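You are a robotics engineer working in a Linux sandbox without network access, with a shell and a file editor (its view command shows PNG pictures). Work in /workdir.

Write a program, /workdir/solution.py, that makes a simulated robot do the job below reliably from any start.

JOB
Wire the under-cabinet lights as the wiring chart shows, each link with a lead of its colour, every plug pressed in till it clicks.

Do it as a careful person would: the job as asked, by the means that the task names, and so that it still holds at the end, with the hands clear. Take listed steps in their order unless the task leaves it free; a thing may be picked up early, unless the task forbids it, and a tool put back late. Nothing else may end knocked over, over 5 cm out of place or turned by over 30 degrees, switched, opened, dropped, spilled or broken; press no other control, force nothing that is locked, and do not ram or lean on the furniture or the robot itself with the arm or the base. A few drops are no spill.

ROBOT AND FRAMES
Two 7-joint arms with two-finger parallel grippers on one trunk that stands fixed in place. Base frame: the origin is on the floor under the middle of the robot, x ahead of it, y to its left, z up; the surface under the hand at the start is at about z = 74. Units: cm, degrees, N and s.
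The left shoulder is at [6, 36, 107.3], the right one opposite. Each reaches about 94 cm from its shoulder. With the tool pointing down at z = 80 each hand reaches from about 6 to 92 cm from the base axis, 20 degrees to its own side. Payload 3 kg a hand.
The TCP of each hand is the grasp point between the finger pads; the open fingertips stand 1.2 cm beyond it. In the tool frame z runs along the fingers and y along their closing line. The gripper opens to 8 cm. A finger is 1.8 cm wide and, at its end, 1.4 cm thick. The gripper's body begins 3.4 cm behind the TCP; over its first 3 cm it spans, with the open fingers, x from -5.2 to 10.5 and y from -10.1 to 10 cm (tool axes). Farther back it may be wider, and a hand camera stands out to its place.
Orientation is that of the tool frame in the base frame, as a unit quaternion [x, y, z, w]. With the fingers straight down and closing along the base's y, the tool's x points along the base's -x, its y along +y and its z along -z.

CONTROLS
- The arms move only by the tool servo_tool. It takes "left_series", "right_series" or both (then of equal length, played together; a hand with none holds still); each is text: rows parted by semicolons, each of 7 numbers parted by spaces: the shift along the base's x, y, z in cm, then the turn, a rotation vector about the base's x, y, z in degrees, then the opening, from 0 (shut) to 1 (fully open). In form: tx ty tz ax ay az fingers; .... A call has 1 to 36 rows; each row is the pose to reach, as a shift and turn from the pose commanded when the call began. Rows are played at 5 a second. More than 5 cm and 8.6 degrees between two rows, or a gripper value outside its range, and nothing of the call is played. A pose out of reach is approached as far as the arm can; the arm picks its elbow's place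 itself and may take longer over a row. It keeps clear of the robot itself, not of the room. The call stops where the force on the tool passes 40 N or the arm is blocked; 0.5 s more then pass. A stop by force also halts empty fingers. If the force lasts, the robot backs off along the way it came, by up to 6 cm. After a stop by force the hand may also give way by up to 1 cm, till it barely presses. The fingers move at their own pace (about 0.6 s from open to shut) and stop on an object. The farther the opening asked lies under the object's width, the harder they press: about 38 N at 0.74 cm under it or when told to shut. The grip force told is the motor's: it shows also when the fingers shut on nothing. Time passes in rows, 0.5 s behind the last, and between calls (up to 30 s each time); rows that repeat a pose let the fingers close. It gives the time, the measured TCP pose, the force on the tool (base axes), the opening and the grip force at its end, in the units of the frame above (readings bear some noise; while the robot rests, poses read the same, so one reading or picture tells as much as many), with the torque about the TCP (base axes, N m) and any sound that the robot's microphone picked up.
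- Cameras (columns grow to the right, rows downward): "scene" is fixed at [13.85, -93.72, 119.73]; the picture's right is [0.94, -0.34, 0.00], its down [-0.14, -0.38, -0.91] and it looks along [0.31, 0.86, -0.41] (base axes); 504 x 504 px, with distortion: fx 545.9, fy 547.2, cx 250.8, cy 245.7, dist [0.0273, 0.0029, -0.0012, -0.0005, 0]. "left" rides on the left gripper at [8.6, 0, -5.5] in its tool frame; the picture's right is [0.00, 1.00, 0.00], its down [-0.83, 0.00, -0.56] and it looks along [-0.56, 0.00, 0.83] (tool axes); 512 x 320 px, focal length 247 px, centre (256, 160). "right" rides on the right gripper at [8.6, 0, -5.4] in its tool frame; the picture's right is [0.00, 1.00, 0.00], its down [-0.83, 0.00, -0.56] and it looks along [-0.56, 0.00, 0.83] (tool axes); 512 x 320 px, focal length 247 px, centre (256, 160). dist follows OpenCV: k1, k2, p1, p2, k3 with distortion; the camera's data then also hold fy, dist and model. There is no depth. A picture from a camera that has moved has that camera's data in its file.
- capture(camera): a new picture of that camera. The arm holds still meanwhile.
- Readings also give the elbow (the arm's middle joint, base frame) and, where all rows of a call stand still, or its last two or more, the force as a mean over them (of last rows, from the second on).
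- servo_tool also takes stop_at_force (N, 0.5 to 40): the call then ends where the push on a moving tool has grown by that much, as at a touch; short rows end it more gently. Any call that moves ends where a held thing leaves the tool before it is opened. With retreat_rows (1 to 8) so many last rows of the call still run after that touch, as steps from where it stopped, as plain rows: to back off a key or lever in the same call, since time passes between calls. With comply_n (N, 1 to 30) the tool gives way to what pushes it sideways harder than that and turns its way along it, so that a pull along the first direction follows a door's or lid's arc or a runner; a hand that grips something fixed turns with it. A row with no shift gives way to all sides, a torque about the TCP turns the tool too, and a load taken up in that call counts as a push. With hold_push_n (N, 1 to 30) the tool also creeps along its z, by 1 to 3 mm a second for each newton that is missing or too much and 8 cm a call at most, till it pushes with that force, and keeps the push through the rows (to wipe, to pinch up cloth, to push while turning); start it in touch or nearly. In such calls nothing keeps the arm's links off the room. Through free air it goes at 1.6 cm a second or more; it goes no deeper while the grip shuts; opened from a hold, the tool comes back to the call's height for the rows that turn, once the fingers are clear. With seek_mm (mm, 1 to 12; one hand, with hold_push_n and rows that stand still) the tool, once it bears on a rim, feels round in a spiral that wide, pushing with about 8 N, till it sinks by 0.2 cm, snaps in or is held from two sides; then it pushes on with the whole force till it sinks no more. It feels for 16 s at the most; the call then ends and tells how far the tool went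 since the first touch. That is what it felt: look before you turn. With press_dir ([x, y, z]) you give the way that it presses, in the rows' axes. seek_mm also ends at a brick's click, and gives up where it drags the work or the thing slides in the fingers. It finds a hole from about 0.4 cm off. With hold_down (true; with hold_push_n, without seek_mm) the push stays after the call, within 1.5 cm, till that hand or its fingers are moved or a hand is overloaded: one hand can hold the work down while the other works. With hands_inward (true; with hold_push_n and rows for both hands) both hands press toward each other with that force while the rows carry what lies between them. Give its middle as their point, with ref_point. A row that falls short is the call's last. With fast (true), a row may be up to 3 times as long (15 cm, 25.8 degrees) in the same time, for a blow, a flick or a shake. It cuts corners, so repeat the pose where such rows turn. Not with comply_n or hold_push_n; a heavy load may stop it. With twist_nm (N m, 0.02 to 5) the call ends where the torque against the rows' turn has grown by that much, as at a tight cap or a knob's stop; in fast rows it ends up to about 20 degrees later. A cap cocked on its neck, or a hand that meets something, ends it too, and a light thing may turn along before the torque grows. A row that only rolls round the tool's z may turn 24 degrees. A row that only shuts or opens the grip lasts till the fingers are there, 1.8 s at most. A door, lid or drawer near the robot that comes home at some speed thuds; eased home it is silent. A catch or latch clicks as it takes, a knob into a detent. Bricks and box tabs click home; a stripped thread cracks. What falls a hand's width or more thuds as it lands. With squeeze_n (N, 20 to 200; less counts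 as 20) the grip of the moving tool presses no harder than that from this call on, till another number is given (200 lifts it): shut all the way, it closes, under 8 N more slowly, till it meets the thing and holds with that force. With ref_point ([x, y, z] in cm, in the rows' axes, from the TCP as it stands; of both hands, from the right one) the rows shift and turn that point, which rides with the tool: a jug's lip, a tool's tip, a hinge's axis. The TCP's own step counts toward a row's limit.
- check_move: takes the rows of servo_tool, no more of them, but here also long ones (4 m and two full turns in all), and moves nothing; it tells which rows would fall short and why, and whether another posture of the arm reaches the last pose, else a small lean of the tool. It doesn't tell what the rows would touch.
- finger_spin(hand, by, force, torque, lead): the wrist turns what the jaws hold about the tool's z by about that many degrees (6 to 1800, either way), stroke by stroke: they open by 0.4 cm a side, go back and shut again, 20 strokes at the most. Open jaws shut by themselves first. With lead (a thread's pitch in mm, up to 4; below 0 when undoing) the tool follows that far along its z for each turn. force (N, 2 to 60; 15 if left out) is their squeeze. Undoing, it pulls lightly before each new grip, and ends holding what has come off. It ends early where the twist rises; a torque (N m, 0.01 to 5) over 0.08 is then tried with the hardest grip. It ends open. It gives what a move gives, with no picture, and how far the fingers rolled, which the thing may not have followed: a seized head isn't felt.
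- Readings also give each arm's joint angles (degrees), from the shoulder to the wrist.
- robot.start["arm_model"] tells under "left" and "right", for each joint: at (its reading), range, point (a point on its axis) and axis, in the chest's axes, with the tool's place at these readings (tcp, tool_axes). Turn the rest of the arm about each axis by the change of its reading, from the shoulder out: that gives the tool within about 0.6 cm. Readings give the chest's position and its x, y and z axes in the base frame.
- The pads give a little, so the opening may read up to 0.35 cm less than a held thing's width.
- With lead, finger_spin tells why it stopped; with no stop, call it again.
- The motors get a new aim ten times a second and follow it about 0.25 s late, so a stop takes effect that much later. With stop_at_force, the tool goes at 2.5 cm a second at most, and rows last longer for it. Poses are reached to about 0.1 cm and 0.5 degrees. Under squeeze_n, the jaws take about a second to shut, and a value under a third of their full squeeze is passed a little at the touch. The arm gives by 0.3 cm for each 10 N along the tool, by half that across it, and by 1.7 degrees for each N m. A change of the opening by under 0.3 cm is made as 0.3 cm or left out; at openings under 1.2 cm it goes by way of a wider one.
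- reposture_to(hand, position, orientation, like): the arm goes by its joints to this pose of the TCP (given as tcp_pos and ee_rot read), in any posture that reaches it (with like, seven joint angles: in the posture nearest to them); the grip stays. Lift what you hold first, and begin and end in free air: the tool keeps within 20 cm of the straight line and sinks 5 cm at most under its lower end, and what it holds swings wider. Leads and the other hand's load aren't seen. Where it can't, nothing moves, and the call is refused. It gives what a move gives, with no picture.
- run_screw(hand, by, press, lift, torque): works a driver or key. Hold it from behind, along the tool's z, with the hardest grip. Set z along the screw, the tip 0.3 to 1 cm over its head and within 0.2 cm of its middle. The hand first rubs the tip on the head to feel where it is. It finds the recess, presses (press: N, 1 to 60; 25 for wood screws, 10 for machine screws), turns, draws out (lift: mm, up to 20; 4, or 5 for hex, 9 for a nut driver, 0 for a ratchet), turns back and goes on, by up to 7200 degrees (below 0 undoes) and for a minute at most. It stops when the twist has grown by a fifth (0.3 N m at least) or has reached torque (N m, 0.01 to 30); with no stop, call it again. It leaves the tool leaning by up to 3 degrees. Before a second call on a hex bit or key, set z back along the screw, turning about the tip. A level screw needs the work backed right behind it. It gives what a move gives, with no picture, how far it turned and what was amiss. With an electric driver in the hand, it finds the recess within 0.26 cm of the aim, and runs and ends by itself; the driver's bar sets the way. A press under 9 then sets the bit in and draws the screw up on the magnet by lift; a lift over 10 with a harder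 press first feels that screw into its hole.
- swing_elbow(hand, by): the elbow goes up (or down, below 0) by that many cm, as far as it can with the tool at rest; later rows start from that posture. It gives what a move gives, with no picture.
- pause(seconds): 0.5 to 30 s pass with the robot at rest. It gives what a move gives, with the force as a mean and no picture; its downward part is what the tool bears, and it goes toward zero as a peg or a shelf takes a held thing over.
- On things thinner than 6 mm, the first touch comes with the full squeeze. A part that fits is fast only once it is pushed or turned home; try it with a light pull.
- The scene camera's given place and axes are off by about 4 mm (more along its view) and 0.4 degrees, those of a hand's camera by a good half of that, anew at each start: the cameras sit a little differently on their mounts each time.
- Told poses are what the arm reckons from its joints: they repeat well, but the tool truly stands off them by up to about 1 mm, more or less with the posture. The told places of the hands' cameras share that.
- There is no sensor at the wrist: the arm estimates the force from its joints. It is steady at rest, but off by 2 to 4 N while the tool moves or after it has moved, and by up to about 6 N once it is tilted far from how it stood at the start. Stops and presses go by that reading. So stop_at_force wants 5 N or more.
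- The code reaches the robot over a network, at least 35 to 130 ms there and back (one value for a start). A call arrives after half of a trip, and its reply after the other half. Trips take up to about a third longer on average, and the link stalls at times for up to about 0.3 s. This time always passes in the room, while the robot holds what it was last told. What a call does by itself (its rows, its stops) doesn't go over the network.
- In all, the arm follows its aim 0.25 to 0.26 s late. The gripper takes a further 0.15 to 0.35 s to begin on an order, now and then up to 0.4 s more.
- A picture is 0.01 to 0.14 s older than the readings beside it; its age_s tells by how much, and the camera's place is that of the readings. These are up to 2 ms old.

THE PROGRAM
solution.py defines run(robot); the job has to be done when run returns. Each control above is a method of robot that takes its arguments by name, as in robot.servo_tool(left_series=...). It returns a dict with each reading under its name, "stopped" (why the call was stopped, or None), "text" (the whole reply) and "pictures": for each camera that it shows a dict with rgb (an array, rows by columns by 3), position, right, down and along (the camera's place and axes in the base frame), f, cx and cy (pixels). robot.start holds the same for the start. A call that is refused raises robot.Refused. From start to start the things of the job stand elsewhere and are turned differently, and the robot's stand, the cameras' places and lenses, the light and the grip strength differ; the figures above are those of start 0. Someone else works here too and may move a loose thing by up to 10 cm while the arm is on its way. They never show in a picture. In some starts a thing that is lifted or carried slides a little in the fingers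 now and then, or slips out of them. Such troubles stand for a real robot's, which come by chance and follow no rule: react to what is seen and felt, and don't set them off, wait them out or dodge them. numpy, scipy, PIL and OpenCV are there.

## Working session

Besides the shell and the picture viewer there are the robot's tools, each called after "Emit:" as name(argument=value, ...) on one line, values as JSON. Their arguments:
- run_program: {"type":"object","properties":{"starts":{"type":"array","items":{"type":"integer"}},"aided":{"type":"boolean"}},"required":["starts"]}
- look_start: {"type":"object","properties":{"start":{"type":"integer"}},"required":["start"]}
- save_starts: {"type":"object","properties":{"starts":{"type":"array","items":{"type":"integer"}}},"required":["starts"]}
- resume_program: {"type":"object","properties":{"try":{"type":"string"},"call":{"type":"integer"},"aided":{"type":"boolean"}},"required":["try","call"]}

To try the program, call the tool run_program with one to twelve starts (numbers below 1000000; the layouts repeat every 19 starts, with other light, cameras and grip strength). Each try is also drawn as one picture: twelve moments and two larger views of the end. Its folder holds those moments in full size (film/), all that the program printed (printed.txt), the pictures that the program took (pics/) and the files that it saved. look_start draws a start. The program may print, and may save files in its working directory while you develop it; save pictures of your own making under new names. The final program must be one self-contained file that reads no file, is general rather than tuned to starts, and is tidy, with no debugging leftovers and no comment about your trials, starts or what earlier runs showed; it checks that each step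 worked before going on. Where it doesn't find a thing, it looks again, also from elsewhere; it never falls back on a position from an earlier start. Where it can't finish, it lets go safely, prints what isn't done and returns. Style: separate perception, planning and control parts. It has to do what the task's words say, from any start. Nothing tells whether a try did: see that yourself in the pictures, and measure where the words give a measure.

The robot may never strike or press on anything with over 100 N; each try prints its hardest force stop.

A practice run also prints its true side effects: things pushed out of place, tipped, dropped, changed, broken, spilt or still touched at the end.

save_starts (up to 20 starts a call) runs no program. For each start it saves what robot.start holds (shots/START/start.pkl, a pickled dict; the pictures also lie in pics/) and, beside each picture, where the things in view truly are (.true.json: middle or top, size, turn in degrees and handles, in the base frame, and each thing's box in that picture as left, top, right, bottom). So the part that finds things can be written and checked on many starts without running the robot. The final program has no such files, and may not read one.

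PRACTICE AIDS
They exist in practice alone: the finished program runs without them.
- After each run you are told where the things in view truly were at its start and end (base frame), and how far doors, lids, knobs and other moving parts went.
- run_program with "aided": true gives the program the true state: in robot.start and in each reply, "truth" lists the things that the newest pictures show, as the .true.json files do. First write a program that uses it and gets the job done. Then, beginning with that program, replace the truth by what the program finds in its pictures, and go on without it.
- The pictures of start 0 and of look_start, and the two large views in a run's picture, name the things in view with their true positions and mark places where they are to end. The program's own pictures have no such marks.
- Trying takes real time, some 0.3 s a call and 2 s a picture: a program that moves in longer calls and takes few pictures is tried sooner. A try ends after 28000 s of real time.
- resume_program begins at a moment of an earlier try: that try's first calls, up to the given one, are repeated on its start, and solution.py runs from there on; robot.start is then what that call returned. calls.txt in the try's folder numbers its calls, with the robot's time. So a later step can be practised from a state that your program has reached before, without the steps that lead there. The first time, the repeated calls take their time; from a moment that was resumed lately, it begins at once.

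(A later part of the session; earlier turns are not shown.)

```bash
cd /workdir && cat dev/p0_model.py dev/p2_plan.py
```

```text
"""Wire the under-cabinet lights: six leads, each plugged into the two sockets that the chart names.

Parts: the model of the things, perception, planning, control, and the job that ties them together.
Lengths are in cm, angles in degrees, and poses are 4 x 4 matrices in the base frame.
"""
import itertools
import re
from dataclasses import dataclass

import cv2
import numpy as np
from scipy import ndimage
from scipy.optimize import least_squares
from scipy.spatial.transform import Rotation

# ======================================================================================================
# Model: the chart, the board, a lead and the hand
# ======================================================================================================

HANDS = ("left", "right")
SIDE = {"left": 1.0, "right": -1.0}
TABLE_Z = 74.0
UP = np.array([0.0, 0.0, 1.0])

# The chart's links. The first socket of each is in the front row; the crowded hub is served first.
LINKS = (
    ("white", "hub 2", "range IN"),
    ("white", "hub 1", "sink IN"),
    ("white", "hub 3", "nook IN"),
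    ("red", "dimmer OUT", "hub IN"),
    ("black", "driver OUT", "dimmer IN"),
    ("blue", "corner IN", "range OUT"),
)
COLOURS = ("white", "red", "black", "blue")

# Board frame: origin on the table under the middle of the front edge, x to the back, y to the left.
SOCKETS = {
    "driver OUT": (3.85, 27.44, 4.8),
    "dimmer IN": (3.85, 20.28, 4.4),
    "dimmer OUT": (3.85, 13.68, 4.4),
    "hub IN": (3.85, 5.85, 4.4),
    "hub 1": (3.85, 1.65, 4.4),
    "hub 2": (3.85, -2.52, 4.4),
    "hub 3": (3.85, -6.70, 4.4),
    "nook IN": (3.85, -15.18, 3.8),
    "corner IN": (3.85, -29.12, 3.8),
    "sink IN": (11.85, 6.96, 3.8),
    "range IN": (11.85, -6.94, 3.8),
    "range OUT": (11.85, -32.88, 3.8),
}
PLAIN_SOCKETS = ("dimmer IN", "dimmer OUT", "nook IN", "corner IN", "sink IN", "range IN", "range OUT")

# Boxes (x from, x to, y from, y to, top) with their shade.
PLATE = (0.0, 16.6, -40.0, 40.0, 1.6)
DEVICES = (
    ((1.05, 5.75, 25.5, 29.9, 4.8), "dark"),
    ((1.05, 5.75, 29.9, 37.2, 4.8), "mixed"),
    ((1.05, 5.55, 12.05, 21.8, 4.4), "light"),
    ((1.05, 5.55, -8.8, 8.0, 4.4), "dark"),
    ((1.6, 5.1, -16.6, -13.8, 3.8), "light"),
    ((0.7, 6.3, -22.5, -16.9, 3.8), "light"),
    ((1.6, 5.1, -30.5, -27.8, 3.8), "light"),
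    ((0.7, 6.3, -36.4, -30.8, 3.8), "light"),
    ((9.5, 13.1, 5.2, 34.7, 3.8), "light"),
    ((9.5, 13.1, -34.7, -5.2, 3.8), "light"),
    ((15.1, 16.7, -40.0, 40.0, 4.5), "dark"),
)
WORKTOP = (-29.0, -0.5, -54.0, 54.0, 1.5)      # the room before the board in which loose plugs lie
KNOB = (2.7, 5.1, 15.7, 18.2, 4.9)
NEIGHBOUR = (-28.0, 30.0, -120.0, -54.0, 9.0)   # the next workplace on the bench, with its parts
CHART_FOOT, CHART_LEAN, CHART_TOP, CHART_HALF_WIDTH = 17.5, 31.0, 27.5, 32.0

# A plug, measured back from its tip, and its cord.
PIN_END, BODY_END, RELIEF_END = 1.0, 3.6, 4.8
BODY_MIDDLE = (PIN_END + BODY_END) / 2
BODY_HALF, CORD_RADIUS, CORD_LENGTH, PLUG_SPACING = 0.65, 0.23, 25.0, 4.5

# Boxes of the hand in the tool frame (lower corner, upper corner).
HAND_BOXES = (
    ((-2.5, -10.1, -5.5), (2.5, 10.1, -3.4)),
    ((-3.2, -10.1, -12.6), (3.2, 10.1, -5.5)),
    ((-5.25, -1.7, -8.2), (-2.0, 1.7, -4.6)),
    ((7.6, -1.2, -7.4), (10.5, 1.2, -4.9)),
    ((3.2, -0.5, -10.0), (8.4, 0.5, -7.2)),
)


def finger_boxes(width):
    """Boxes of both fingers in the tool frame at this opening."""
    half = width / 2
    one = (((-0.9, half, -1.0), (0.9, half + 1.45, 1.2)), ((-1.05, half + 0.3, -3.4), (1.05, half + 2.6, -1.0)))
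    other = tuple(((a[0], -b[1], a[2]), (b[0], -a[1], b[2])) for a, b in one)
    return one + other


# ======================================================================================================
# Geometry
# ======================================================================================================

def unit(v):
    v = np.asarray(v, float)
    return v / np.maximum(np.linalg.norm(v, axis=-1, keepdims=True), 1e-9)


def turn(axis, degrees):
    """Rotation matrices about an axis, given as a letter or as vectors."""
    axis = np.eye(3)["xyz".index(axis)] if isinstance(axis, str) else unit(axis)
    vectors = axis * np.radians(np.asarray(degrees, float))[..., None]
    return Rotation.from_rotvec(vectors.reshape(-1, 3)).as_matrix().reshape(vectors.shape + (3,))


def rotation_vector(matrices):
    """Rotation vectors, in degrees."""
    vectors = Rotation.from_matrix(matrices.reshape(-1, 3, 3)).as_rotvec(degrees=True)
    return vectors.reshape(matrices.shape[:-1])


def transposed(matrices):
    return np.swapaxes(matrices, -1, -2)


def make_pose(position, rotation):
    position, rotation = np.asarray(position, float), np.asarray(rotation, float)
    pose = np.zeros(np.broadcast_shapes(position.shape[:-1], rotation.shape[:-2]) + (4, 4))
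    pose[..., :3, :3], pose[..., :3, 3], pose[..., 3, 3] = rotation, position, 1.0
    return pose


def shifted(pose, by):
    return make_pose(pose[..., :3, 3] + by, pose[..., :3, :3])


def to_outer(pose, points):
    """Points given in the frame of a pose, in the frame that the pose is given in."""
    return np.asarray(points, float) @ transposed(pose[..., :3, :3]) + pose[..., None, :3, 3]


def to_inner(pose, points):
    return (np.asarray(points, float) - pose[..., None, :3, 3]) @ pose[..., :3, :3]


def pose_gap(a, b):
    """Distance and angle between poses."""
    cosine = ((a[..., :3, :3] * b[..., :3, :3]).sum((-1, -2)) - 1) / 2
    return np.linalg.norm(a[..., :3, 3] - b[..., :3, 3], axis=-1), np.degrees(np.arccos(np.clip(cosine, -1, 1)))


def blend(a, b, share):
    """The pose at a share of the straight way from a to b."""
    vector = rotation_vector(b[..., :3, :3] @ transposed(a[..., :3, :3]))
    rotation = turn(vector, np.linalg.norm(vector, axis=-1) * share) @ a[..., :3, :3]
    return make_pose(a[..., :3, 3] * (1 - share) + b[..., :3, 3] * share, rotation)


def subdivide(poses, step, angle):
    """Poses along a path (first axis), without its start, at most a step and an angle apart."""
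    fine = []
    for a, b in zip(poses[:-1], poses[1:]):
        distance, rotation = pose_gap(a, b)
        count = int(max(1, np.ceil(max(np.max(distance) / step, np.max(rotation) / angle))))
        fine += [blend(a, b, (k + 1) / count) for k in range(count)]
    return fine


def box_corners(low, high):
    return np.array(list(itertools.product(*zip(low, high))), float)


def box_distance(points, low, high):
    """Signed distance of points from a box."""
    gap = np.maximum(np.asarray(low, points.dtype) - points, points - np.asarray(high, points.dtype))
    return np.sqrt((np.maximum(gap, 0) ** 2).sum(-1)) + np.minimum(gap.max(-1), 0)


def standing_box(box):
    """Lower and upper corner of a box that stands on the table."""
    return (box[0], box[2], 0.0), (box[1], box[3], box[4])


def across(axis):
    """Two directions square to an axis; the second is level."""
    level = unit(np.cross(UP, axis) + [0.0, 1e-6, 0.0])
    return np.cross(level, axis), level


DOWN = np.diag([-1.0, 1.0, -1.0])


@dataclass(eq=False)
class Plug:
    """A plug: the middle of its body, the direction to its tip, and how far it is rolled from level."""
    colour: str
    centre: np.ndarray
    axis: np.ndarray
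    roll: float = 0.0
    score: float = 1.0

    def frame(self, roll=0.0):
        """The frame at the tip: z along the plug, y square to a face, or rolled on by an angle."""
        return make_pose(self.at(0), np.c_[np.array(across(self.axis)).T, self.axis] @ turn("z", self.roll + roll))

    def with_pose(self, centre, axis, roll):
        """This plug moved a little, and rolled on by an angle."""
        face, (steep, level) = self.frame(roll)[:3, 1], across(axis)
        return Plug(self.colour, centre, axis, np.degrees(np.arctan2(-face @ steep, face @ level)), self.score)

    def rolled(self, angle):
        return Plug(self.colour, self.centre, self.axis, self.roll + angle, self.score)

    def facing(self, direction, step=90.0):
        """This plug, rolled by whole steps so that its frame's y looks most nearly in a direction."""
        x, y, _ = direction @ self.frame()[:3, :3]
        return self.rolled(step * np.round(np.degrees(np.arctan2(-x, y)) / step))

    def gap(self, other):
        return np.linalg.norm(self.centre - other.centre)

    def at(self, back):
        """Points on the axis, measured back from the tip."""
        return self.centre + np.multiply.outer(BODY_MIDDLE - np.asarray(back, float), self.axis)

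    @property
    def lying(self):
        return abs(self.axis[2]) < 0.14 and self.centre[2] < TABLE_Z + BODY_HALF + 0.35


class Board:
    """The board with the devices, at a pose."""

    def __init__(self, x, y, z, yaw):
        self.place = np.array([x, y, z, yaw], float)
        self.pose = make_pose([x, y, z], turn("z", yaw))

    def point(self, local):
        return to_outer(self.pose, [local])[0]

    def socket(self, name):
        return self.point(SOCKETS[name])

    def seated_plug(self, colour, name):
        return Plug(colour, self.socket(name) + (BODY_MIDDLE - PIN_END) * UP, -UP)

    def holds(self, plug):
        return any(plug.gap(self.seated_plug(plug.colour, name)) < 0.1 for name in SOCKETS)



# ======================================================================================================
# Planning
# ======================================================================================================

CAMERA_IN_TOOL, CAMERA_PITCH = np.array([8.6, 0.0, -5.45]), 56.0
GATE_Z, LOOSE_CARRY_Z, TETHERED_CARRY_Z = TABLE_Z + 32.0, TABLE_Z + 22.0, TABLE_Z + 16.0
GRIP_BACK, OVER_SOCKET, NEAREST_LIFT_X = 3.1, 1.8, 39.0
FACE_OFFSET, SEATED_OFFSET, EDGE_OFFSET = 0.93, 0.75, 0.55
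FULL_WIDTH, APPROACH_WIDTH, RELEASE_WIDTH = 8.0, 2.9, 2.2
INFEASIBLE = 1e3

# Places (board frame) that a tethered plug from the hub's far side passes on its way to a socket. Coming straight over
# the hub, the hand would drive the cord's slack ahead of it and under the plug; from the side, it keeps it behind.
DETOURS = {
    "sink IN": ((0.9, -4.4, 17.0), (10.9, -3.4, 17.0), (10.9, 6.9, 16.0)),
    "range IN": ((0.9, 3.5, 17.0), (10.9, 2.5, 17.0), (10.9, -6.9, 16.0)),
}

# Sockets in which a plug bound for the back row may rest, to be gripped anew more steeply than on the table.
RESTS = {"sink IN": ("hub IN", "hub 3"), "range IN": ("hub 3",), "range OUT": ("nook IN",)}


def crowding(gap, least, ample):
    """The cost of a gap: nothing when it is ample, infeasible under the least."""
    return (1 - ramp(gap, least, ample)) ** 2 + INFEASIBLE * (gap < least)


def edge_points(boxes, spacing):
    """Points along the edges of boxes."""
    points = []
    for low, high in boxes:
        for a, b in itertools.combinations(box_corners(low, high), 2):
            if np.count_nonzero(a != b) == 1:
                points.append(np.linspace(a, b, 1 + int(np.ceil(np.linalg.norm(a - b) / spacing))))
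    return np.unique(np.round(np.concatenate(points), 2), axis=0)


def cord_between(one, other):
    """The likely run of the cord between two plugs: a smooth curve of the cord's length."""
    a, b, share = one.at(RELIEF_END), other.at(RELIEF_END), np.linspace(0, 1, 26)[:, None]
    for reach in np.arange(2.0, 18.0, 0.5):
        curve = ((1 - share) ** 3 * a + 3 * share * (1 - share) ** 2 * (a - reach * one.axis)
                 + 3 * share ** 2 * (1 - share) * (b - reach * other.axis) + share ** 3 * b)
        if np.linalg.norm(np.diff(curve, axis=0), axis=1).sum() > CORD_LENGTH - 2:
            break
    return curve


def tether(seated, free):
    """The likely run of a cord from a seated plug to a free one, which it leaves straight; without its last part."""
    a, apex, share = seated.at(RELIEF_END), free.at(RELIEF_END + 11), np.linspace(0, 1, 13)[:, None]
    curve = (1 - share) ** 2 * a + 2 * share * (1 - share) * (a - 6 * seated.axis) + share ** 2 * apex
    return np.r_[curve, free.at(RELIEF_END + np.arange(10, 5, -1))]


def cord_piece(colour, point, along, board):
    """A piece of cord as if it were a plug, so placed that a grip on that plug takes the cord at this point."""
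    axis, height = unit(along * [1, 1, 0]), max(point[2], board.place[2] + 0.55)
    return Plug(colour, np.r_[point[:2], height] + (GRIP_BACK - BODY_MIDDLE) * axis, axis)


def covers(upper, lower):
    """Whether a lead lies on another: where two cross, the cord that its plug holds up runs over the other's loop."""
    legs = np.concatenate([plug.at(np.arange(11.0)) for plug in upper])
    return upper != lower and np.linalg.norm((cord_between(*lower)[4:-4, None] - legs)[..., :2], axis=-1).min() < 1.2


class Obstacles:
    """The table, the board, the chart and seated plugs, which are firm, and loose plugs and cords, which give way."""

    def __init__(self, board, seated=(), loose=(), cords=()):
        self.board = board
        self.boxes = [standing_box(box) for box in (PLATE, KNOB, *(box for box, _ in DEVICES))]
        corners = np.concatenate([box_corners(*box)[1::2] for box in self.boxes])
        self.firm = np.concatenate([np.c_[to_outer(board.pose, corners), np.zeros(len(corners))],
                                    *map(self._spheres, seated)])
        self.loose = np.concatenate([np.zeros((0, 4)), *map(self._spheres, loose)])
        cords = np.concatenate([np.zeros((0, 3)), *cords])
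        self.cords = np.c_[cords, np.full(len(cords), CORD_RADIUS)]

    @staticmethod
    def _spheres(plug):
        return np.c_[plug.at([0.4, 1.5, 2.3, 3.1, 4.3]), [0.3, 0.75, 0.75, 0.75, 0.35]]

    def distance(self, points, boxes):
        """Distance of points from the table, the chart, the next workplace and boxes on the board."""
        local = to_inner(self.board.pose, points).astype(np.float32)
        x, y, z = np.moveaxis(local, -1, 0)
        lean = np.radians(CHART_LEAN)
        chart = np.maximum.reduce([(CHART_FOOT - x) * np.cos(lean) + z * np.sin(lean), z - CHART_TOP,
                                   np.abs(y) - CHART_HALF_WIDTH])
        distance = np.minimum.reduce([z, chart, box_distance(local, *standing_box(NEIGHBOUR))])
        near = (z < max(high[2] for _, high in boxes) + 12) & (x > -12)
        distance[near] = np.minimum.reduce([distance[near]] + [box_distance(local[near], *box) for box in boxes])
        return distance

    def headroom(self, points):
        """Distance of points from the table, the chart and the room that the board takes with its plugs in."""
        return self.distance(points, [standing_box(PLATE[:4] + (8.5,))])

    def room_around(self, points):
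        """Distance of points from the nearest loose plug or cord."""
        things = np.concatenate([self.loose, self.cords])
        return np.linalg.norm(points[:, None] - things[:, :3], axis=-1).min(1, initial=20.0)

    @staticmethod
    def _from_hand(poses, width, spheres):
        """Gaps between the hand at poses and those of the spheres that lie near any of them."""
< truncated lines 356-477 >
... = np.asarray(slant, float)
    return make_pose(np.stack(np.broadcast_arrays(np.sign(slant) * offset, 0.0, -GRIP_BACK), -1), turn("y", -slant))


def leaning(grip, lean):
    """A grip with its plug leant about the tip, so that the hand stands more upright."""
    return make_pose(np.zeros(3), turn("y", lean * np.sign(grip[0, 3]))) @ grip


def righted(grip, leant):
    """The grip that a hand which held a plug leaning takes on it once it stands upright."""
    return make_pose(grip[..., :3, 3], leant[..., :3, :3])


def backed_off(frames, tools, distance):
    """Tool poses drawn back from plugs, half along the fingers and half square to the plug."""
    back = -tools[..., :3, 2]
    square = unit(back - frames[..., :3, 2] * (back * frames[..., :3, 2]).sum(-1, keepdims=True))
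    return shifted(tools, distance * unit(back + square))


def airlift(starts, descent, height, long_way):
    """Ways up from poses, across at a height and down through others. Across, the hand may roll the long way round."""
    lifted, staged = at_height(starts, height), at_height(descent[0], height)
    lifted[:, 0, 3] = np.maximum(lifted[:, 0, 3], NEAREST_LIFT_X)
    z0, z1 = lifted[:, :3, 2], staged[:, :3, 2]
    pivot, swing = np.cross(z0, z1), np.degrees(np.arccos(np.clip((z0 * z1).sum(-1), -1, 1)))
    rest = transposed(turn(pivot, swing) @ lifted[:, :3, :3]) @ staged[:, :3, :3]
    roll = np.degrees(np.arctan2(rest[:, 1, 0], rest[:, 0, 0]))
    roll = roll - 360 * np.sign(roll) * long_way
    crossing = [make_pose(lifted[:, :3, 3] * (1 - share) + staged[:, :3, 3] * share,
                          turn(pivot, swing * share) @ lifted[:, :3, :3] @ turn("z", roll * share))
                for share in np.linspace(0, 1, 7)]
    return np.array([shifted(starts, 2.0 * UP), *crossing, *descent])


@dataclass
class Entry:
    """How an arm begins a path: at a gate, in a posture."""
    hand: str
    gate: np.ndarray
    joints: np.ndarray
    cost: float


@dataclass
class Transfer:
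    """A way to take a plug and bring it to a goal."""
    entry: Entry
    plug: Plug
    goal: Plug
    frame: np.ndarray       # the plug's frame, with y the way the fingers close
    grip: np.ndarray        # the tool in that frame
    hover: np.ndarray
    carry: np.ndarray       # the tool's poses after the grasp
    home: np.ndarray        # the tool on the plug at its goal

    @property
    def leans(self):
        """Whether the plug comes to its goal leaning."""
        return pose_gap(self.home @ np.linalg.inv(self.grip), self.goal.frame())[0] > 0.1

    def near_home(self, deeper, higher):
        """The tool's last pose, raised, and moved square to the plug so that this comes deeper between the fingers."""
        square = unit((self.home @ np.linalg.inv(self.grip))[:3, 0] * [1, 1, 0])
        return shifted(self.home, higher * UP - deeper * np.sign(self.grip[0, 3]) * square)


def cheapest_first(transfers):
    return sorted(transfers, key=lambda transfer: transfer.entry.cost)


class Planner:
    """Chooses the arm, the grasp, the way and the hand's bearing at the socket."""

    ARCH_BEARING = 68.0     # of a half-done link's cord from the board's edge, at which its free plug is best taken

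    # Slants of the hand against a plug, with their costs. At a small slant the hand's body pushes the cord of a
    # raised plug, and with it the plug; below 0 that cord is apt to catch on the camera.
    LYING_SLANTS = {40: 0.1, 46: 0.2, 55: 0.4, 65: 0.7, 75: 1.3, -58: 0.5, -65: 0.7, -75: 1.3}
    RAISED_SLANTS = {34: 3.0, 42: 0.2, 50: 0.0, 60: 0.4, 72: 1.1, -50: 3.0, -60: 1.2, -72: 1.5}
    SEATED_SLANTS = {34: 0.3, 42: 0.1, 50: 0.0, 60: 0.3, -60: 1.2, -72: 1.5}
    CORD_SLANTS = {90: 0.0, -90: 0.0, 75: 0.6, -75: 0.6}

    # Leans of a tethered plug as it meets its socket, with their costs: in the back row the hand has to stand steeply.
    LEANS = {0: 0.0, 8: 0.8, 16: 2.5}

    # A plug that slips kinks its cord, so a tethered one is rather made to land anew than moved at a higher cost.
    FAIR_COST = 6.0

    def __init__(self, arms):
        self.arms, self.random = arms, np.random.default_rng(0)
        self.variety = 0.0      # chance in the costs, so that a new try differs from a failed one

    def chance(self, count):
        return self.variety * self.random.random(count)

    def jitter(self, size):
        return size * self.variety * self.random.uniform(-1, 1)

    def can_follow(self, hand, joints, path, obstacles):
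        """Whether the arm, from this posture, keeps clear of things and of its joints' ends on a path."""
        return self.arms[hand].track(np.array([joints], float), np.array(path)[:, None], obstacles)[0] < INFEASIBLE

    def tours(self, hands, poses, obstacles):
        """Ways to begin a round of viewpoints, best first."""
        path = np.array([gate_over(poses[0]), *poses, gate_over(poses[-1])])
        if obstacles.clearance(np.array(subdivide(path, 3.0, 15.0)), FULL_WIDTH).min() < 1.0:
            return []
        entries = []
        for rank, hand in enumerate(hands):
            joints, cost = self.arms[hand].postures_for(path[:, None], obstacles, self.random, 60)
            entries += [Entry(hand, path[0], joints[0], cost[0] + 0.6 * rank)] * int(cost[0] < INFEASIBLE)
        return sorted(entries, key=lambda entry: entry.cost)

    def grasps(self, plug, obstacles, slants, rolls):
        """The costs, rolls, slants and offsets of the grips that can be had on a plug.

        A grip by two edges is less sure than one by two faces, and has to lie nearer to the middle of the pads.
        """
        roll, slant = np.array(list(itertools.product(rolls, slants)), float).T
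        edgewise = np.sin(np.radians(2 * roll)) ** 2
        offset = np.where(edgewise > 0.5, EDGE_OFFSET, SEATED_OFFSET if obstacles.board.holds(plug) else FACE_OFFSET)
        frames = plug.frame() @ make_pose(np.zeros(3), turn("z", roll))
        tools = frames @ grip_pose(slant, offset)
        way_in = np.array([backed_off(frames, tools, distance) for distance in (1.5, 3.5, 6.0, 9.0)])
        cost = (crowding(obstacles.clearance(tools, APPROACH_WIDTH), 0.0, 0.8)
                + crowding(obstacles.clearance(way_in, APPROACH_WIDTH).min(0), 0.3, 1.5)
                + 0.7 * obstacles.brush(np.array([tools, *way_in]), APPROACH_WIDTH).max(0)
                + INFEASIBLE * plug.lying * (obstacles.squeeze(tools, APPROACH_WIDTH) < -0.6)
                + edgewise ** 2 + np.array([slants[key] for key in slant]) + self.chance(len(roll)))
        return list(zip(*(column[cost < INFEASIBLE] for column in (cost, roll, slant, offset))))

    def insertions(self, seated, grip, leant, obstacles):
        """The rolls and frames of a plug in its socket, and their costs for a grip that meets it leaning."""
        rolls = np.arange(0, 360, 10.0)
        frames = seated.frame() @ make_pose(np.zeros(3), turn("z", rolls))
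        home = frames @ righted(grip, leant)
        cost = (crowding(obstacles.clearance(np.array([frames @ leant, home]), RELEASE_WIDTH).min(0), 0.2, 1.2)
                + crowding(obstacles.clearance(backed_off(frames, home, 4.0), RELEASE_WIDTH), 0.3, 1.5)
                + 0.15 * obstacles.brush(home, RELEASE_WIDTH)
                + 0.6 * (1 + np.sign(grip[0, 3]) * frames[:, :3, 0] @ obstacles.board.pose[:3, 0]))
        return rolls, frames, cost + self.chance(len(rolls))

    def landing(self, seated, rolls, obstacles, bias, skew):
        """The costs of rolls of a lead's only seated plug, by where its cord arches and lets the other plug land.

        The arch sags to the side toward which it is turned; turned nearly straight ahead, it may sag to either.
        """
        front, left = [[-1, 0, 0], [0, 1, 0]] @ (obstacles.board.pose[:3, :3] @ turn("z", skew)).T
        arch = (seated.frame()[:3, :3] @ turn("z", rolls))[:, :, 1]
        cost = 15 * (arch @ front - np.sin(np.radians(self.ARCH_BEARING))) ** 2 + np.maximum(bias * arch @ left, 0)
        for side in (left, -left):
            places = seated.centre + 3.5 * arch + 4.3 * front + 3.2 * side - 4.5 * UP
            cost += 4 * (arch @ side > -0.42) * (1 - ramp(obstacles.room_around(places), 1.5, 5.0)) ** 2
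        return cost

    def transfers(self, plug, socket, at_plug, at_socket, tethered):
        """Ways to bring a plug over a socket, best first. Unless it is tethered, its cord bends toward its y."""
        board, by_grip, options = at_plug.board, {}, []
        seated, bias, skew = board.seated_plug(plug.colour, socket), self.jitter(6), self.jitter(30 * self.variety)
        if plug.lying:
            plug = plug.rolled(90 * round(plug.roll / 90) - plug.roll)
            choices = self.LYING_SLANTS, range(0, 360, 10 if tethered else 90)
        elif board.holds(plug):
            choices = self.SEATED_SLANTS, range(0, 360, 90)
        else:
            choices = self.RAISED_SLANTS, range(0, 360, 15)
        for (grasp_cost, roll, slant, offset), lean in itertools.product(self.grasps(plug, at_plug, *choices),
                                                                         self.LEANS if tethered else [0]):
            grip = grip_pose(slant, offset)
            if (slant, offset, lean) not in by_grip:
                by_grip[slant, offset, lean] = self.insertions(seated, grip, leaning(grip, lean), at_socket)
            rolls, ends, cost = by_grip[slant, offset, lean]
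            held = roll if offset == EDGE_OFFSET else 90 * round(roll / 90)     # the pads turn the faces their way
            if tethered:
                cost = cost + grasp_cost + self.LEANS[lean] + (pose_gap(plug.frame(roll), ends)[1] / 130) ** 2
            else:
                cost = cost + grasp_cost + self.landing(seated, rolls - held, at_socket, bias, skew)
            options += [(cost[k], plug.rolled(roll - held), seated.rolled(rolls[k] - held), held,
                         grip, leaning(grip, lean))
                        for k in np.argsort(cost)[:12 if plug.lying else 4] if cost[k] < INFEASIBLE]
        if not tethered:
            return self._best_ways(options, self.loose_route(board), (False, True), at_socket)
        ways = self._best_ways(options, self.tethered_route(plug, socket, board), (False,), at_socket)
        return [transfer for transfer in ways if transfer.entry.cost < self.FAIR_COST + 3 * self.variety]

    def loose_route(self, board):
        """High enough for the other plug to hang free, down before the board, and in to the socket."""
        run_up = (6 + self.jitter(3)) * board.pose[:3, 0]

        def route(grasp, home, long_way):
            over = shifted(home, (OVER_SOCKET + PIN_END) * UP)
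            return airlift(grasp, [shifted(over, -run_up), over], LOOSE_CARRY_Z, long_way)

        return route

    @staticmethod
    def tethered_route(plug, socket, board):
        """No higher than the cord allows, and round the plug's seated mate where it would have to pass over it."""
        detour, y = DETOURS.get(socket, ()), to_inner(board.pose, [plug.centre])[0, 1]
        if detour and abs(y - detour[0][1]) > abs(y - detour[-1][1]):
            detour = ()

        def route(grasp, home, long_way):
            over = shifted(home, (OVER_SOCKET + PIN_END) * UP)
            descent = [make_pose(board.point(place), over[:, :3, :3]) for place in detour] + [over]
            return airlift(grasp, descent, max(TETHERED_CARRY_Z, descent[0][:, 2, 3].max()), long_way)

        return route

    def lay_downs(self, plug, cord, obstacles):
        """Ways to lift a lead by its cord and draw it out in free room, with its plugs trailing toward the board."""
        board, spots, options = obstacles.board, [], []
        for y in range(-36, 37, 4):
            room = obstacles.room_around(to_outer(board.pose, [(x, y, 0.5) for x in range(-26, -2, 3)])).min()
            spots.append((4 * (1 - ramp(room, 2, 9)) + abs(y) / 40 + self.chance(1)[0], y))
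        for k in (8, 10, 12, 14, 16):
            piece = cord_piece(plug.colour, cord[k], cord[k + 1] - cord[k - 1], board)
            side = np.sign((plug.centre - cord[k]) @ piece.frame()[:3, 1])
            for cost, roll, slant, offset in self.grasps(piece, obstacles, self.CORD_SLANTS, (0, 180)):
                grip = grip_pose(slant, offset)
                for (crowd, y), bearing in itertools.product(sorted(spots)[:3], (-20, 0, 20)):
                    along = board.pose[:3, :3] @ turn("z", bearing) @ [0.0, -side, 0.0]
                    goal = cord_piece(plug.colour, board.point((-25.0, y, 1.0)), along, board)
                    options.append((cost + crowd + abs(k - 12) / 4 + abs(bearing) / 40, piece, goal, roll, grip, grip))

        def route(grasp, home, long_way):
            arc = [shifted(home, back * board.pose[:3, 0] + up * UP)
                   for back, up in ((19, 18), (9, 15), (3, 8), (0, 0))]
            return airlift(grasp, arc, LOOSE_CARRY_Z, long_way)

        return self._best_ways(options, route, (False, True), obstacles)

    def _best_ways(self, options, route, long_ways, obstacles):
        """Transfers for the cheapest options; where there are few, postures are searched for more widely."""
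        options, found = sorted(options, key=lambda option: option[0]), []
        for first, seeds in ((0, 12), (40, 12), (80, 12), (120, 12), (0, 60), (40, 60), (160, 20)):
            if first < len(options) and (len(found) < 6 or found[0].entry.cost > options[first][0] + 1.5 * seeds / 12):
                batch = [option + (way,) for option in options[first:first + 40] for way in long_ways]
                found = cheapest_first(found + self._ways(batch, route, obstacles, seeds))
        return found

    def _ways(self, options, route, obstacles, seeds):
        """The transfers that an arm can follow.

        An option is a cost, a plug, its goal, a roll, the tool in the frames of those two, and a way round.
        """
        cost, plugs, goals, rolls, grips, leant, long_way = map(np.array, zip(*options))
        frames, ends = (np.array([plug.frame(roll) for plug, roll in zip(column, rolls)]) for column in (plugs, goals))
        grasp, home = frames @ grips, ends @ righted(grips, leant)
        hover, away = backed_off(frames, grasp, 9.0), backed_off(ends, home, 6.0)
        carry = route(grasp, ends @ leant, long_way)
        cost = cost + crowding(obstacles.clearance(np.array(subdivide(carry, 3.0, 20.0)), 1.3).min(0), 0.3, 1.5)
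        paths = np.array([gate_over(hover), hover, grasp, *carry, home, away, at_height(away, GATE_Z)])
        found = []
        for hand in HANDS:
            joints, strain = self.arms[hand].postures_for(paths, obstacles, self.random, seeds)
            found += [Transfer(Entry(hand, paths[0, k], joints[k], cost[k] + strain[k]), plugs[k], goals[k], frames[k],
                               grips[k], hover[k], carry[:, k], home[k])
                      for k in np.flatnonzero(cost + strain < INFEASIBLE)]
        return found
```

```bash
cd /workdir && sed -n 105,235p dev/p2_plan.py
```

```text
        return np.linalg.norm(points[:, None] - things[:, :3], axis=-1).min(1, initial=20.0)

    @staticmethod
    def _from_hand(poses, width, spheres):
        """Gaps between the hand at poses and those of the spheres that lie near any of them."""
        places = poses[..., :3, 3].reshape(-1, 3)
        spheres = spheres[box_distance(spheres[:, :3], places.min(0), places.max(0)) < 18]
        local = to_inner(poses, spheres[:, :3]).astype(np.float32)
        distances = [box_distance(local, *box) for box in HAND_BOXES + finger_boxes(width)]
        return np.minimum.reduce(distances) - spheres[:, 3]

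    def clearance(self, poses, width):
        """Least gap between the hand at these poses and the firm things."""
        outline = np.concatenate([edge_points(HAND_BOXES, 1.5), edge_points(finger_boxes(width), 1.2)])
        return np.minimum(self.distance(to_outer(poses, outline), self.boxes).min(-1),
                          self._from_hand(poses, width, self.firm).min(-1, initial=20.0))

    def squeeze(self, poses, width):
        """Least gap between the hand at these poses and the loose plugs."""
        return self._from_hand(poses, width, self.loose).min(-1, initial=20.0)

    def brush(self, poses, width):
        """How much the hand at these poses would push cords and, worse, loose plugs aside."""
        cords, plugs = (np.minimum(self._from_hand(poses, width, spheres) - 0.5, 0)
                        for spheres in (self.cords, self.loose))
        return np.sqrt((cords ** 2).sum(-1) + 25 * (plugs ** 2).sum(-1))


class Arm:
    """The kinematics of one arm, for many postures at once."""

    def __init__(self, model, chest, side):
        self.side, self.zero = side, np.array(model["at"], float)
        self.low, self.high = np.array(model["range"], float).T
        self.points = to_outer(chest, model["point"])
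        self.axes = unit(np.array(model["axis"], float) @ chest[:3, :3].T)
        self.tool = chest @ make_pose(model["tcp"], Rotation.from_matrix(np.array(model["tool_axes"]).T).as_matrix())
        self.shoulders = to_outer(chest, np.array(model["point"][1]) * [[1, 1, 1], [1, -1, 1]])

    def forward(self, joints):
        """The tool's poses, the points and axes of the joints, and the Jacobians (lengths in units of 25 cm)."""
        rotation, shift = np.tile(np.eye(3), (len(joints), 1, 1)), np.zeros((len(joints), 3))
        points, axes = [], []
        for point, axis, angle in zip(self.points, self.axes, np.radians(joints - self.zero).T):
            points.append(rotation @ point + shift)
            axes.append(rotation @ axis)
            cross = np.cross(np.eye(3), axis)
            rotation = rotation @ (np.eye(3) + np.multiply.outer(np.sin(angle), cross)
                                   + np.multiply.outer(1 - np.cos(angle), cross @ cross))
            shift = points[-1] - rotation @ point
        tool, points, axes = make_pose(shift, rotation) @ self.tool, np.stack(points, 1), np.stack(axes, 1)
        return tool, points, axes, np.concatenate([np.cross(axes, tool[:, None, :3, 3] - points) / 25, axes], 2)

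    def solve(self, joints, targets, rounds, centring):
        """Postures near the given ones that reach the targets, drawn a little toward the joints' middles."""
        middle, half = (self.low + self.high) / 2, (self.high - self.low) / 2
        for left in range(rounds, 0, -1):
            tool, _, _, jacobian = self.forward(joints)
            error = np.c_[(targets[:, :3, 3] - tool[:, :3, 3]) / 25,
                          np.radians(rotation_vector(targets[:, :3, :3] @ transposed(tool[:, :3, :3])))]
            error /= np.maximum(1, np.linalg.norm(error, axis=1, keepdims=True) / 0.5)
            wish = -centring * (left > 1) * ((joints - middle) / half) ** 3
            error -= (wish[:, None] @ jacobian)[:, 0]
            weights = np.linalg.solve(transposed(jacobian) @ jacobian + 1e-3 * np.eye(6), error[..., None])
            joints = np.clip(joints + np.degrees(wish + (jacobian @ weights)[..., 0]), self.low, self.high)
        return joints

    def strain(self, joints, targets, obstacles):
        """The cost of postures: for nearness to the joints' ends, to a singularity and to things."""
        tool, points, axes, jacobian = self.forward(joints)
        distance, angle = pose_gap(tool, targets)
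        margin = np.minimum(joints - self.low, self.high - joints)
        dexterity = np.sqrt(np.abs(np.linalg.eigvalsh(transposed(jacobian) @ jacobian)[:, 0]))
        elbow, wrist, bulge = points[:, 3], points[:, 5], -7.5 * self.side * axes[:, 5]
        links = np.stack([tool[:, :3, 3] - back * tool[:, :3, 2] for back in (16, 25)]
                         + [wrist, wrist + bulge, 0.75 * wrist + 0.25 * elbow + 0.7 * bulge,
                            0.4 * wrist + 0.6 * elbow, elbow], 1)
        to_columns = np.min([box_distance(links, top - 40 * UP, top + 10 * UP) for top in self.shoulders], (0, 2))
        gap = np.minimum(obstacles.headroom(links).min(1) - 6.0, to_columns - 16.0)
        return (crowding(margin, 4, 30).sum(1) + 1.5 * crowding(dexterity, 0.08, 0.35) + 1.5 * crowding(gap, 0, 5)
                + INFEASIBLE * ((distance > 0.5) | (angle > 2)))

    def track(self, joints, paths, obstacles):
        """The worst strain on each path (second axis; the first runs along it) when it is begun in these postures."""
        joints = self.solve(joints, paths[0], 2, 0.0)
        cost, alive = np.zeros(len(joints)), np.arange(len(joints))
        for targets in [paths[0], *subdivide(paths, 7.0, 15.0)]:
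            before, joints = joints, self.solve(joints, targets[alive], 3, 0.005)
            whirl = (np.abs(joints - before)[:, :6].max(1) / 40) ** 2
            cost[alive] = np.maximum(cost[alive], self.strain(joints, targets[alive], obstacles) + whirl)
            alive, joints = alive[cost[alive] < INFEASIBLE], joints[cost[alive] < INFEASIBLE]
            if not len(alive):
                break
        return cost

    def postures_for(self, paths, obstacles, random, seeds):
        """For each path the best posture to begin it in, and its cost."""
        count = paths.shape[1]
        paths = np.repeat(paths, seeds, axis=1)
        spread = random.uniform(-1, 1, (count * seeds, 7)) * [70, 40, 70, 40, 160, 40, 150]
        first = self.solve(np.clip([0, 10, 0, 115, 0, 50, -45] + spread, self.low, self.high), paths[0], 30, 0.2)
        cost = self.track(first, paths, obstacles)
        best = cost.reshape(count, seeds).argmin(1) + seeds * np.arange(count)
        return first[best], cost[best]


def viewpoint(target, azimuth, elevation, distance):
    """The tool's pose at which its camera looks at a target; at azimuth 0 it looks from the robot's side."""
    rotation = turn("z", azimuth) @ turn("y", elevation - CAMERA_PITCH) @ DOWN
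    along = turn("z", azimuth) @ turn("y", elevation) @ [1.0, 0.0, 0.0]
    return make_pose(np.asarray(target) - distance * along - rotation @ CAMERA_IN_TOOL, rotation)


def gate_over(poses):
    """Poses high over these, where the arm is free to change its posture."""
    place = poses[..., :3, 3]
    return make_pose(np.stack([np.clip(place[..., 0], 44, 58), place[..., 1], np.maximum(place[..., 2], GATE_Z)], -1),
                     poses[..., :3, :3])


def at_height(poses, height):
    return shifted(poses, np.multiply.outer(height - poses[..., 2, 3], UP))


def grip_pose(slant, offset):
    """The tool in a plug's frame: slanted against the plug (above 0 with the camera on the pin's side)."""
    slant = np.asarray(slant, float)
    return make_pose(np.stack(np.broadcast_arrays(np.sign(slant) * offset, 0.0, -GRIP_BACK), -1), turn("y", -slant))


def leaning(grip, lean):
```

```bash
cd /workdir && cat dev/p3_control.py; cat dev/build.py; cat dev/resume.py; cat tmp/e36.py
```

```text
# ======================================================================================================
# Control
# ======================================================================================================

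class Setback(Exception):
    """A step did not work out."""


class Refusal(Setback):
    """The robot refused a call; nothing moved."""


class Rig:
    """The robot's controls, in terms of poses, with its newest readings."""

    def __init__(self, robot):
        self.robot, self.readings = robot, dict(robot.start)
        self.mounts = {hand: np.zeros(6) for hand in HANDS}
        self.opening = {hand: FULL_WIDTH for hand in HANDS}
        self.sounds = []
        chest = make_pose(self.readings["chest position"], np.array(self.readings["chest axes"]).T)
        self.arms = {hand: Arm(robot.start["arm_model"][hand], chest, SIDE[hand]) for hand in HANDS}

    def call(self, control, **arguments):
        try:
            reply = getattr(self.robot, control)(**arguments)
        except self.robot.Refused as refusal:
            raise Refusal(f"{control} was refused: {refusal}") from None
        self.readings.update(reply)
        self.sounds += [sound for line in reply["text"].splitlines() if line.startswith("heard")
                        for sound in re.findall("snap|pop", line)]
        return reply

    def pose(self, hand):
        return make_pose(self.readings[hand + "_tcp_pos"],
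                         Rotation.from_quat(self.readings[hand + "_ee_rot"]).as_matrix())

    def joints(self, hand):
        return self.readings[hand + "_joint angles"]

    def width(self, hand):
        return self.readings[hand + "_gripper_width"]

    def holds_plug(self, hand):
        return self.opening[hand] == 0 and 1.0 < self.width(hand) < 1.9

    def view(self, hand):
        picture = self.call("capture", camera=hand)["pictures"][hand]
        return View(picture, hand, self.pose(hand), self.width(hand), self.mounts[hand])

    def series(self, hand, poses):
        """The rows that lead the hand through poses, as an argument of servo_tool."""
        start, poses = self.pose(hand), np.array(poses)
        rows = np.c_[poses[:, :3, 3] - start[:3, 3], rotation_vector(poses[:, :3, :3] @ start[:3, :3].T),
                     np.full(len(poses), self.opening[hand] / FULL_WIDTH)]
        return {hand + "_series": ";".join(" ".join(f"{value:.3f}" for value in row) for row in rows)}

    def in_reach(self, hand, poses):
        """Whether the arm can follow a path from where it stands."""
        poses = subdivide([self.pose(hand), *poses], 40.0, 50.0)
        return "every row is in reach" in self.call("check_move", **self.series(hand, poses))["text"]

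    def follow(self, hand, poses, step=4.0, angle=7.5, **options):
        """Move through poses. Gives why the move was stopped, or None."""
        rows = subdivide([self.pose(hand), *poses], step, angle)
        while rows:
            turned = pose_gap(self.pose(hand), np.array(rows[:36]))[1]
            count = max(1, int(np.argmax(np.r_[turned, 180] > 150)))
            part, rows = subdivide([self.pose(hand), rows[0]], 4.8, 8.3) + rows[1:count], rows[count:]
            part, rows = part[:36], part[36:] + rows
            stopped = self.call("servo_tool", **self.series(hand, part), **options)["stopped"]
            if stopped:
                return stopped
        return None

    def go(self, hand, poses, **options):
        """Move through poses, which must succeed. A move that begins under load ends short, and is then completed."""
        for rest, within in ((poses, 0.25), (poses[-1:], 0.6)):
            stopped = self.follow(hand, rest, **options)
            distance, angle = pose_gap(self.pose(hand), poses[-1])
            if not stopped and distance < within and angle < 3.0:
                return
            if stopped or distance > 3.0:
                break
        raise Setback(f"the {hand} hand did not arrive: {stopped or 'it fell short'}")

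    def stay(self, hand, rows, **options):
        return self.call("servo_tool", **self.series(hand, [self.pose(hand)] * rows), **options)["stopped"]

    def seek(self, hand, force):
        """Feel downward for a hole and press into it. Tells whether the tool sank in."""
        felt = self.stay(hand, 3, hold_push_n=force, seek_mm=6, press_dir=[0, 0, -1]) or ""
        went = re.search(r"first touch: \[[^]]*, (\S+)\]", self.readings["text"])
        return "sank" in felt or bool(went) and float(went[1]) < -0.18

    def set_fingers(self, hand, width):
        self.opening[hand] = width
        self.stay(hand, 4)

    def reposture(self, hand, pose, joints, halvings=2):
        """Go by the joints from one high pose to another; a way that is refused is tried in halves."""
        try:
            self.call("reposture_to", hand=hand, position=pose[:3, 3].tolist(),
                      orientation=Rotation.from_matrix(pose[:3, :3]).as_quat().tolist(), like=list(map(float, joints)))
        except Refusal:
            if not halvings:
                raise
            middle = (np.array(self.joints(hand)) + joints) / 2
            rotation = self.arms[hand].forward(middle[None])[0][0, :3, :3]
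            via = gate_over(make_pose((self.pose(hand)[:3, 3] + pose[:3, 3]) / 2 + 4 * UP, rotation))
            self.reposture(hand, via, middle, halvings - 1)
            self.reposture(hand, pose, joints, halvings - 1)
        if pose_gap(self.pose(hand), pose)[0] > 1.5:
            raise Setback(f"the {hand} arm did not reach its new posture")

import sys,glob,re
s=''.join(open(f).read() for f in sorted(glob.glob('/workdir/dev/p[0-9]_*.py')))
if 'final' in sys.argv:
    s=s.replace('def note(*words):\n    pass\n\n\n','')
    s=re.sub(r'(?m)^ +(note|note_truth|dev_view|dev_scene)\(.*\n','',s)
else:
    s+='\n'+open('/workdir/dev/rec.py').read()+open('/workdir/dev/hook.py').read()
    for a in sys.argv[1:]: s+='\n'+(open(a).read() if a.endswith('.py') else a)+'\n'
open('/workdir/solution.py','w').write(s); compile(s,'solution.py','exec'); print(len(s.split('\n')),'lines')
def restore(robot,run,seated=()):
    s=_pk.load(open('/workdir/shots/0/start.pkl','rb'))
    for k in s:
        if k not in robot.start and k!='truth': robot.start[k]=s[k]
    w=Wiring(robot); line=[l for l in open(f'/workdir/runs/{run}/trace.txt') if l.startswith('board [')][-1]
    w.board=Board(*map(float,re.search(r'board \[(.*?)\]',line)[1].split()))
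    for h in HANDS: w.rig.mounts[h][:]=eval(re.search(h+r"': array\((\[.*?\])",line)[1])
    for col,sock,roll in seated: w.seated[sock]=w.board.seated_plug(col,sock).rolled(roll)
    for h in HANDS:
        if abs(w.rig.pose(h)[1,3])>58: w.parked.add(h)
    return w
def carry_on(robot,run,seated,steps=60):
    w=restore(robot,run)
    for col,sock,y in seated: w.seated[sock]=w.board.seated_plug(col,sock).facing(np.array([y[0],y[1],0.]),1.0)
    w.survey_due=True; w.locate_board=lambda:None; w.STEPS=steps
    return w
def _run(robot):
    p=robot.start['left_tcp_pos'],robot.start['right_tcp_pos']
    run,y=RUN
    w=carry_on(robot,run,[('white','hub 2',y)],NSTEPS); w.failures['white']=1; w.setbacks['white']=1; w.survey(); w.work()
```

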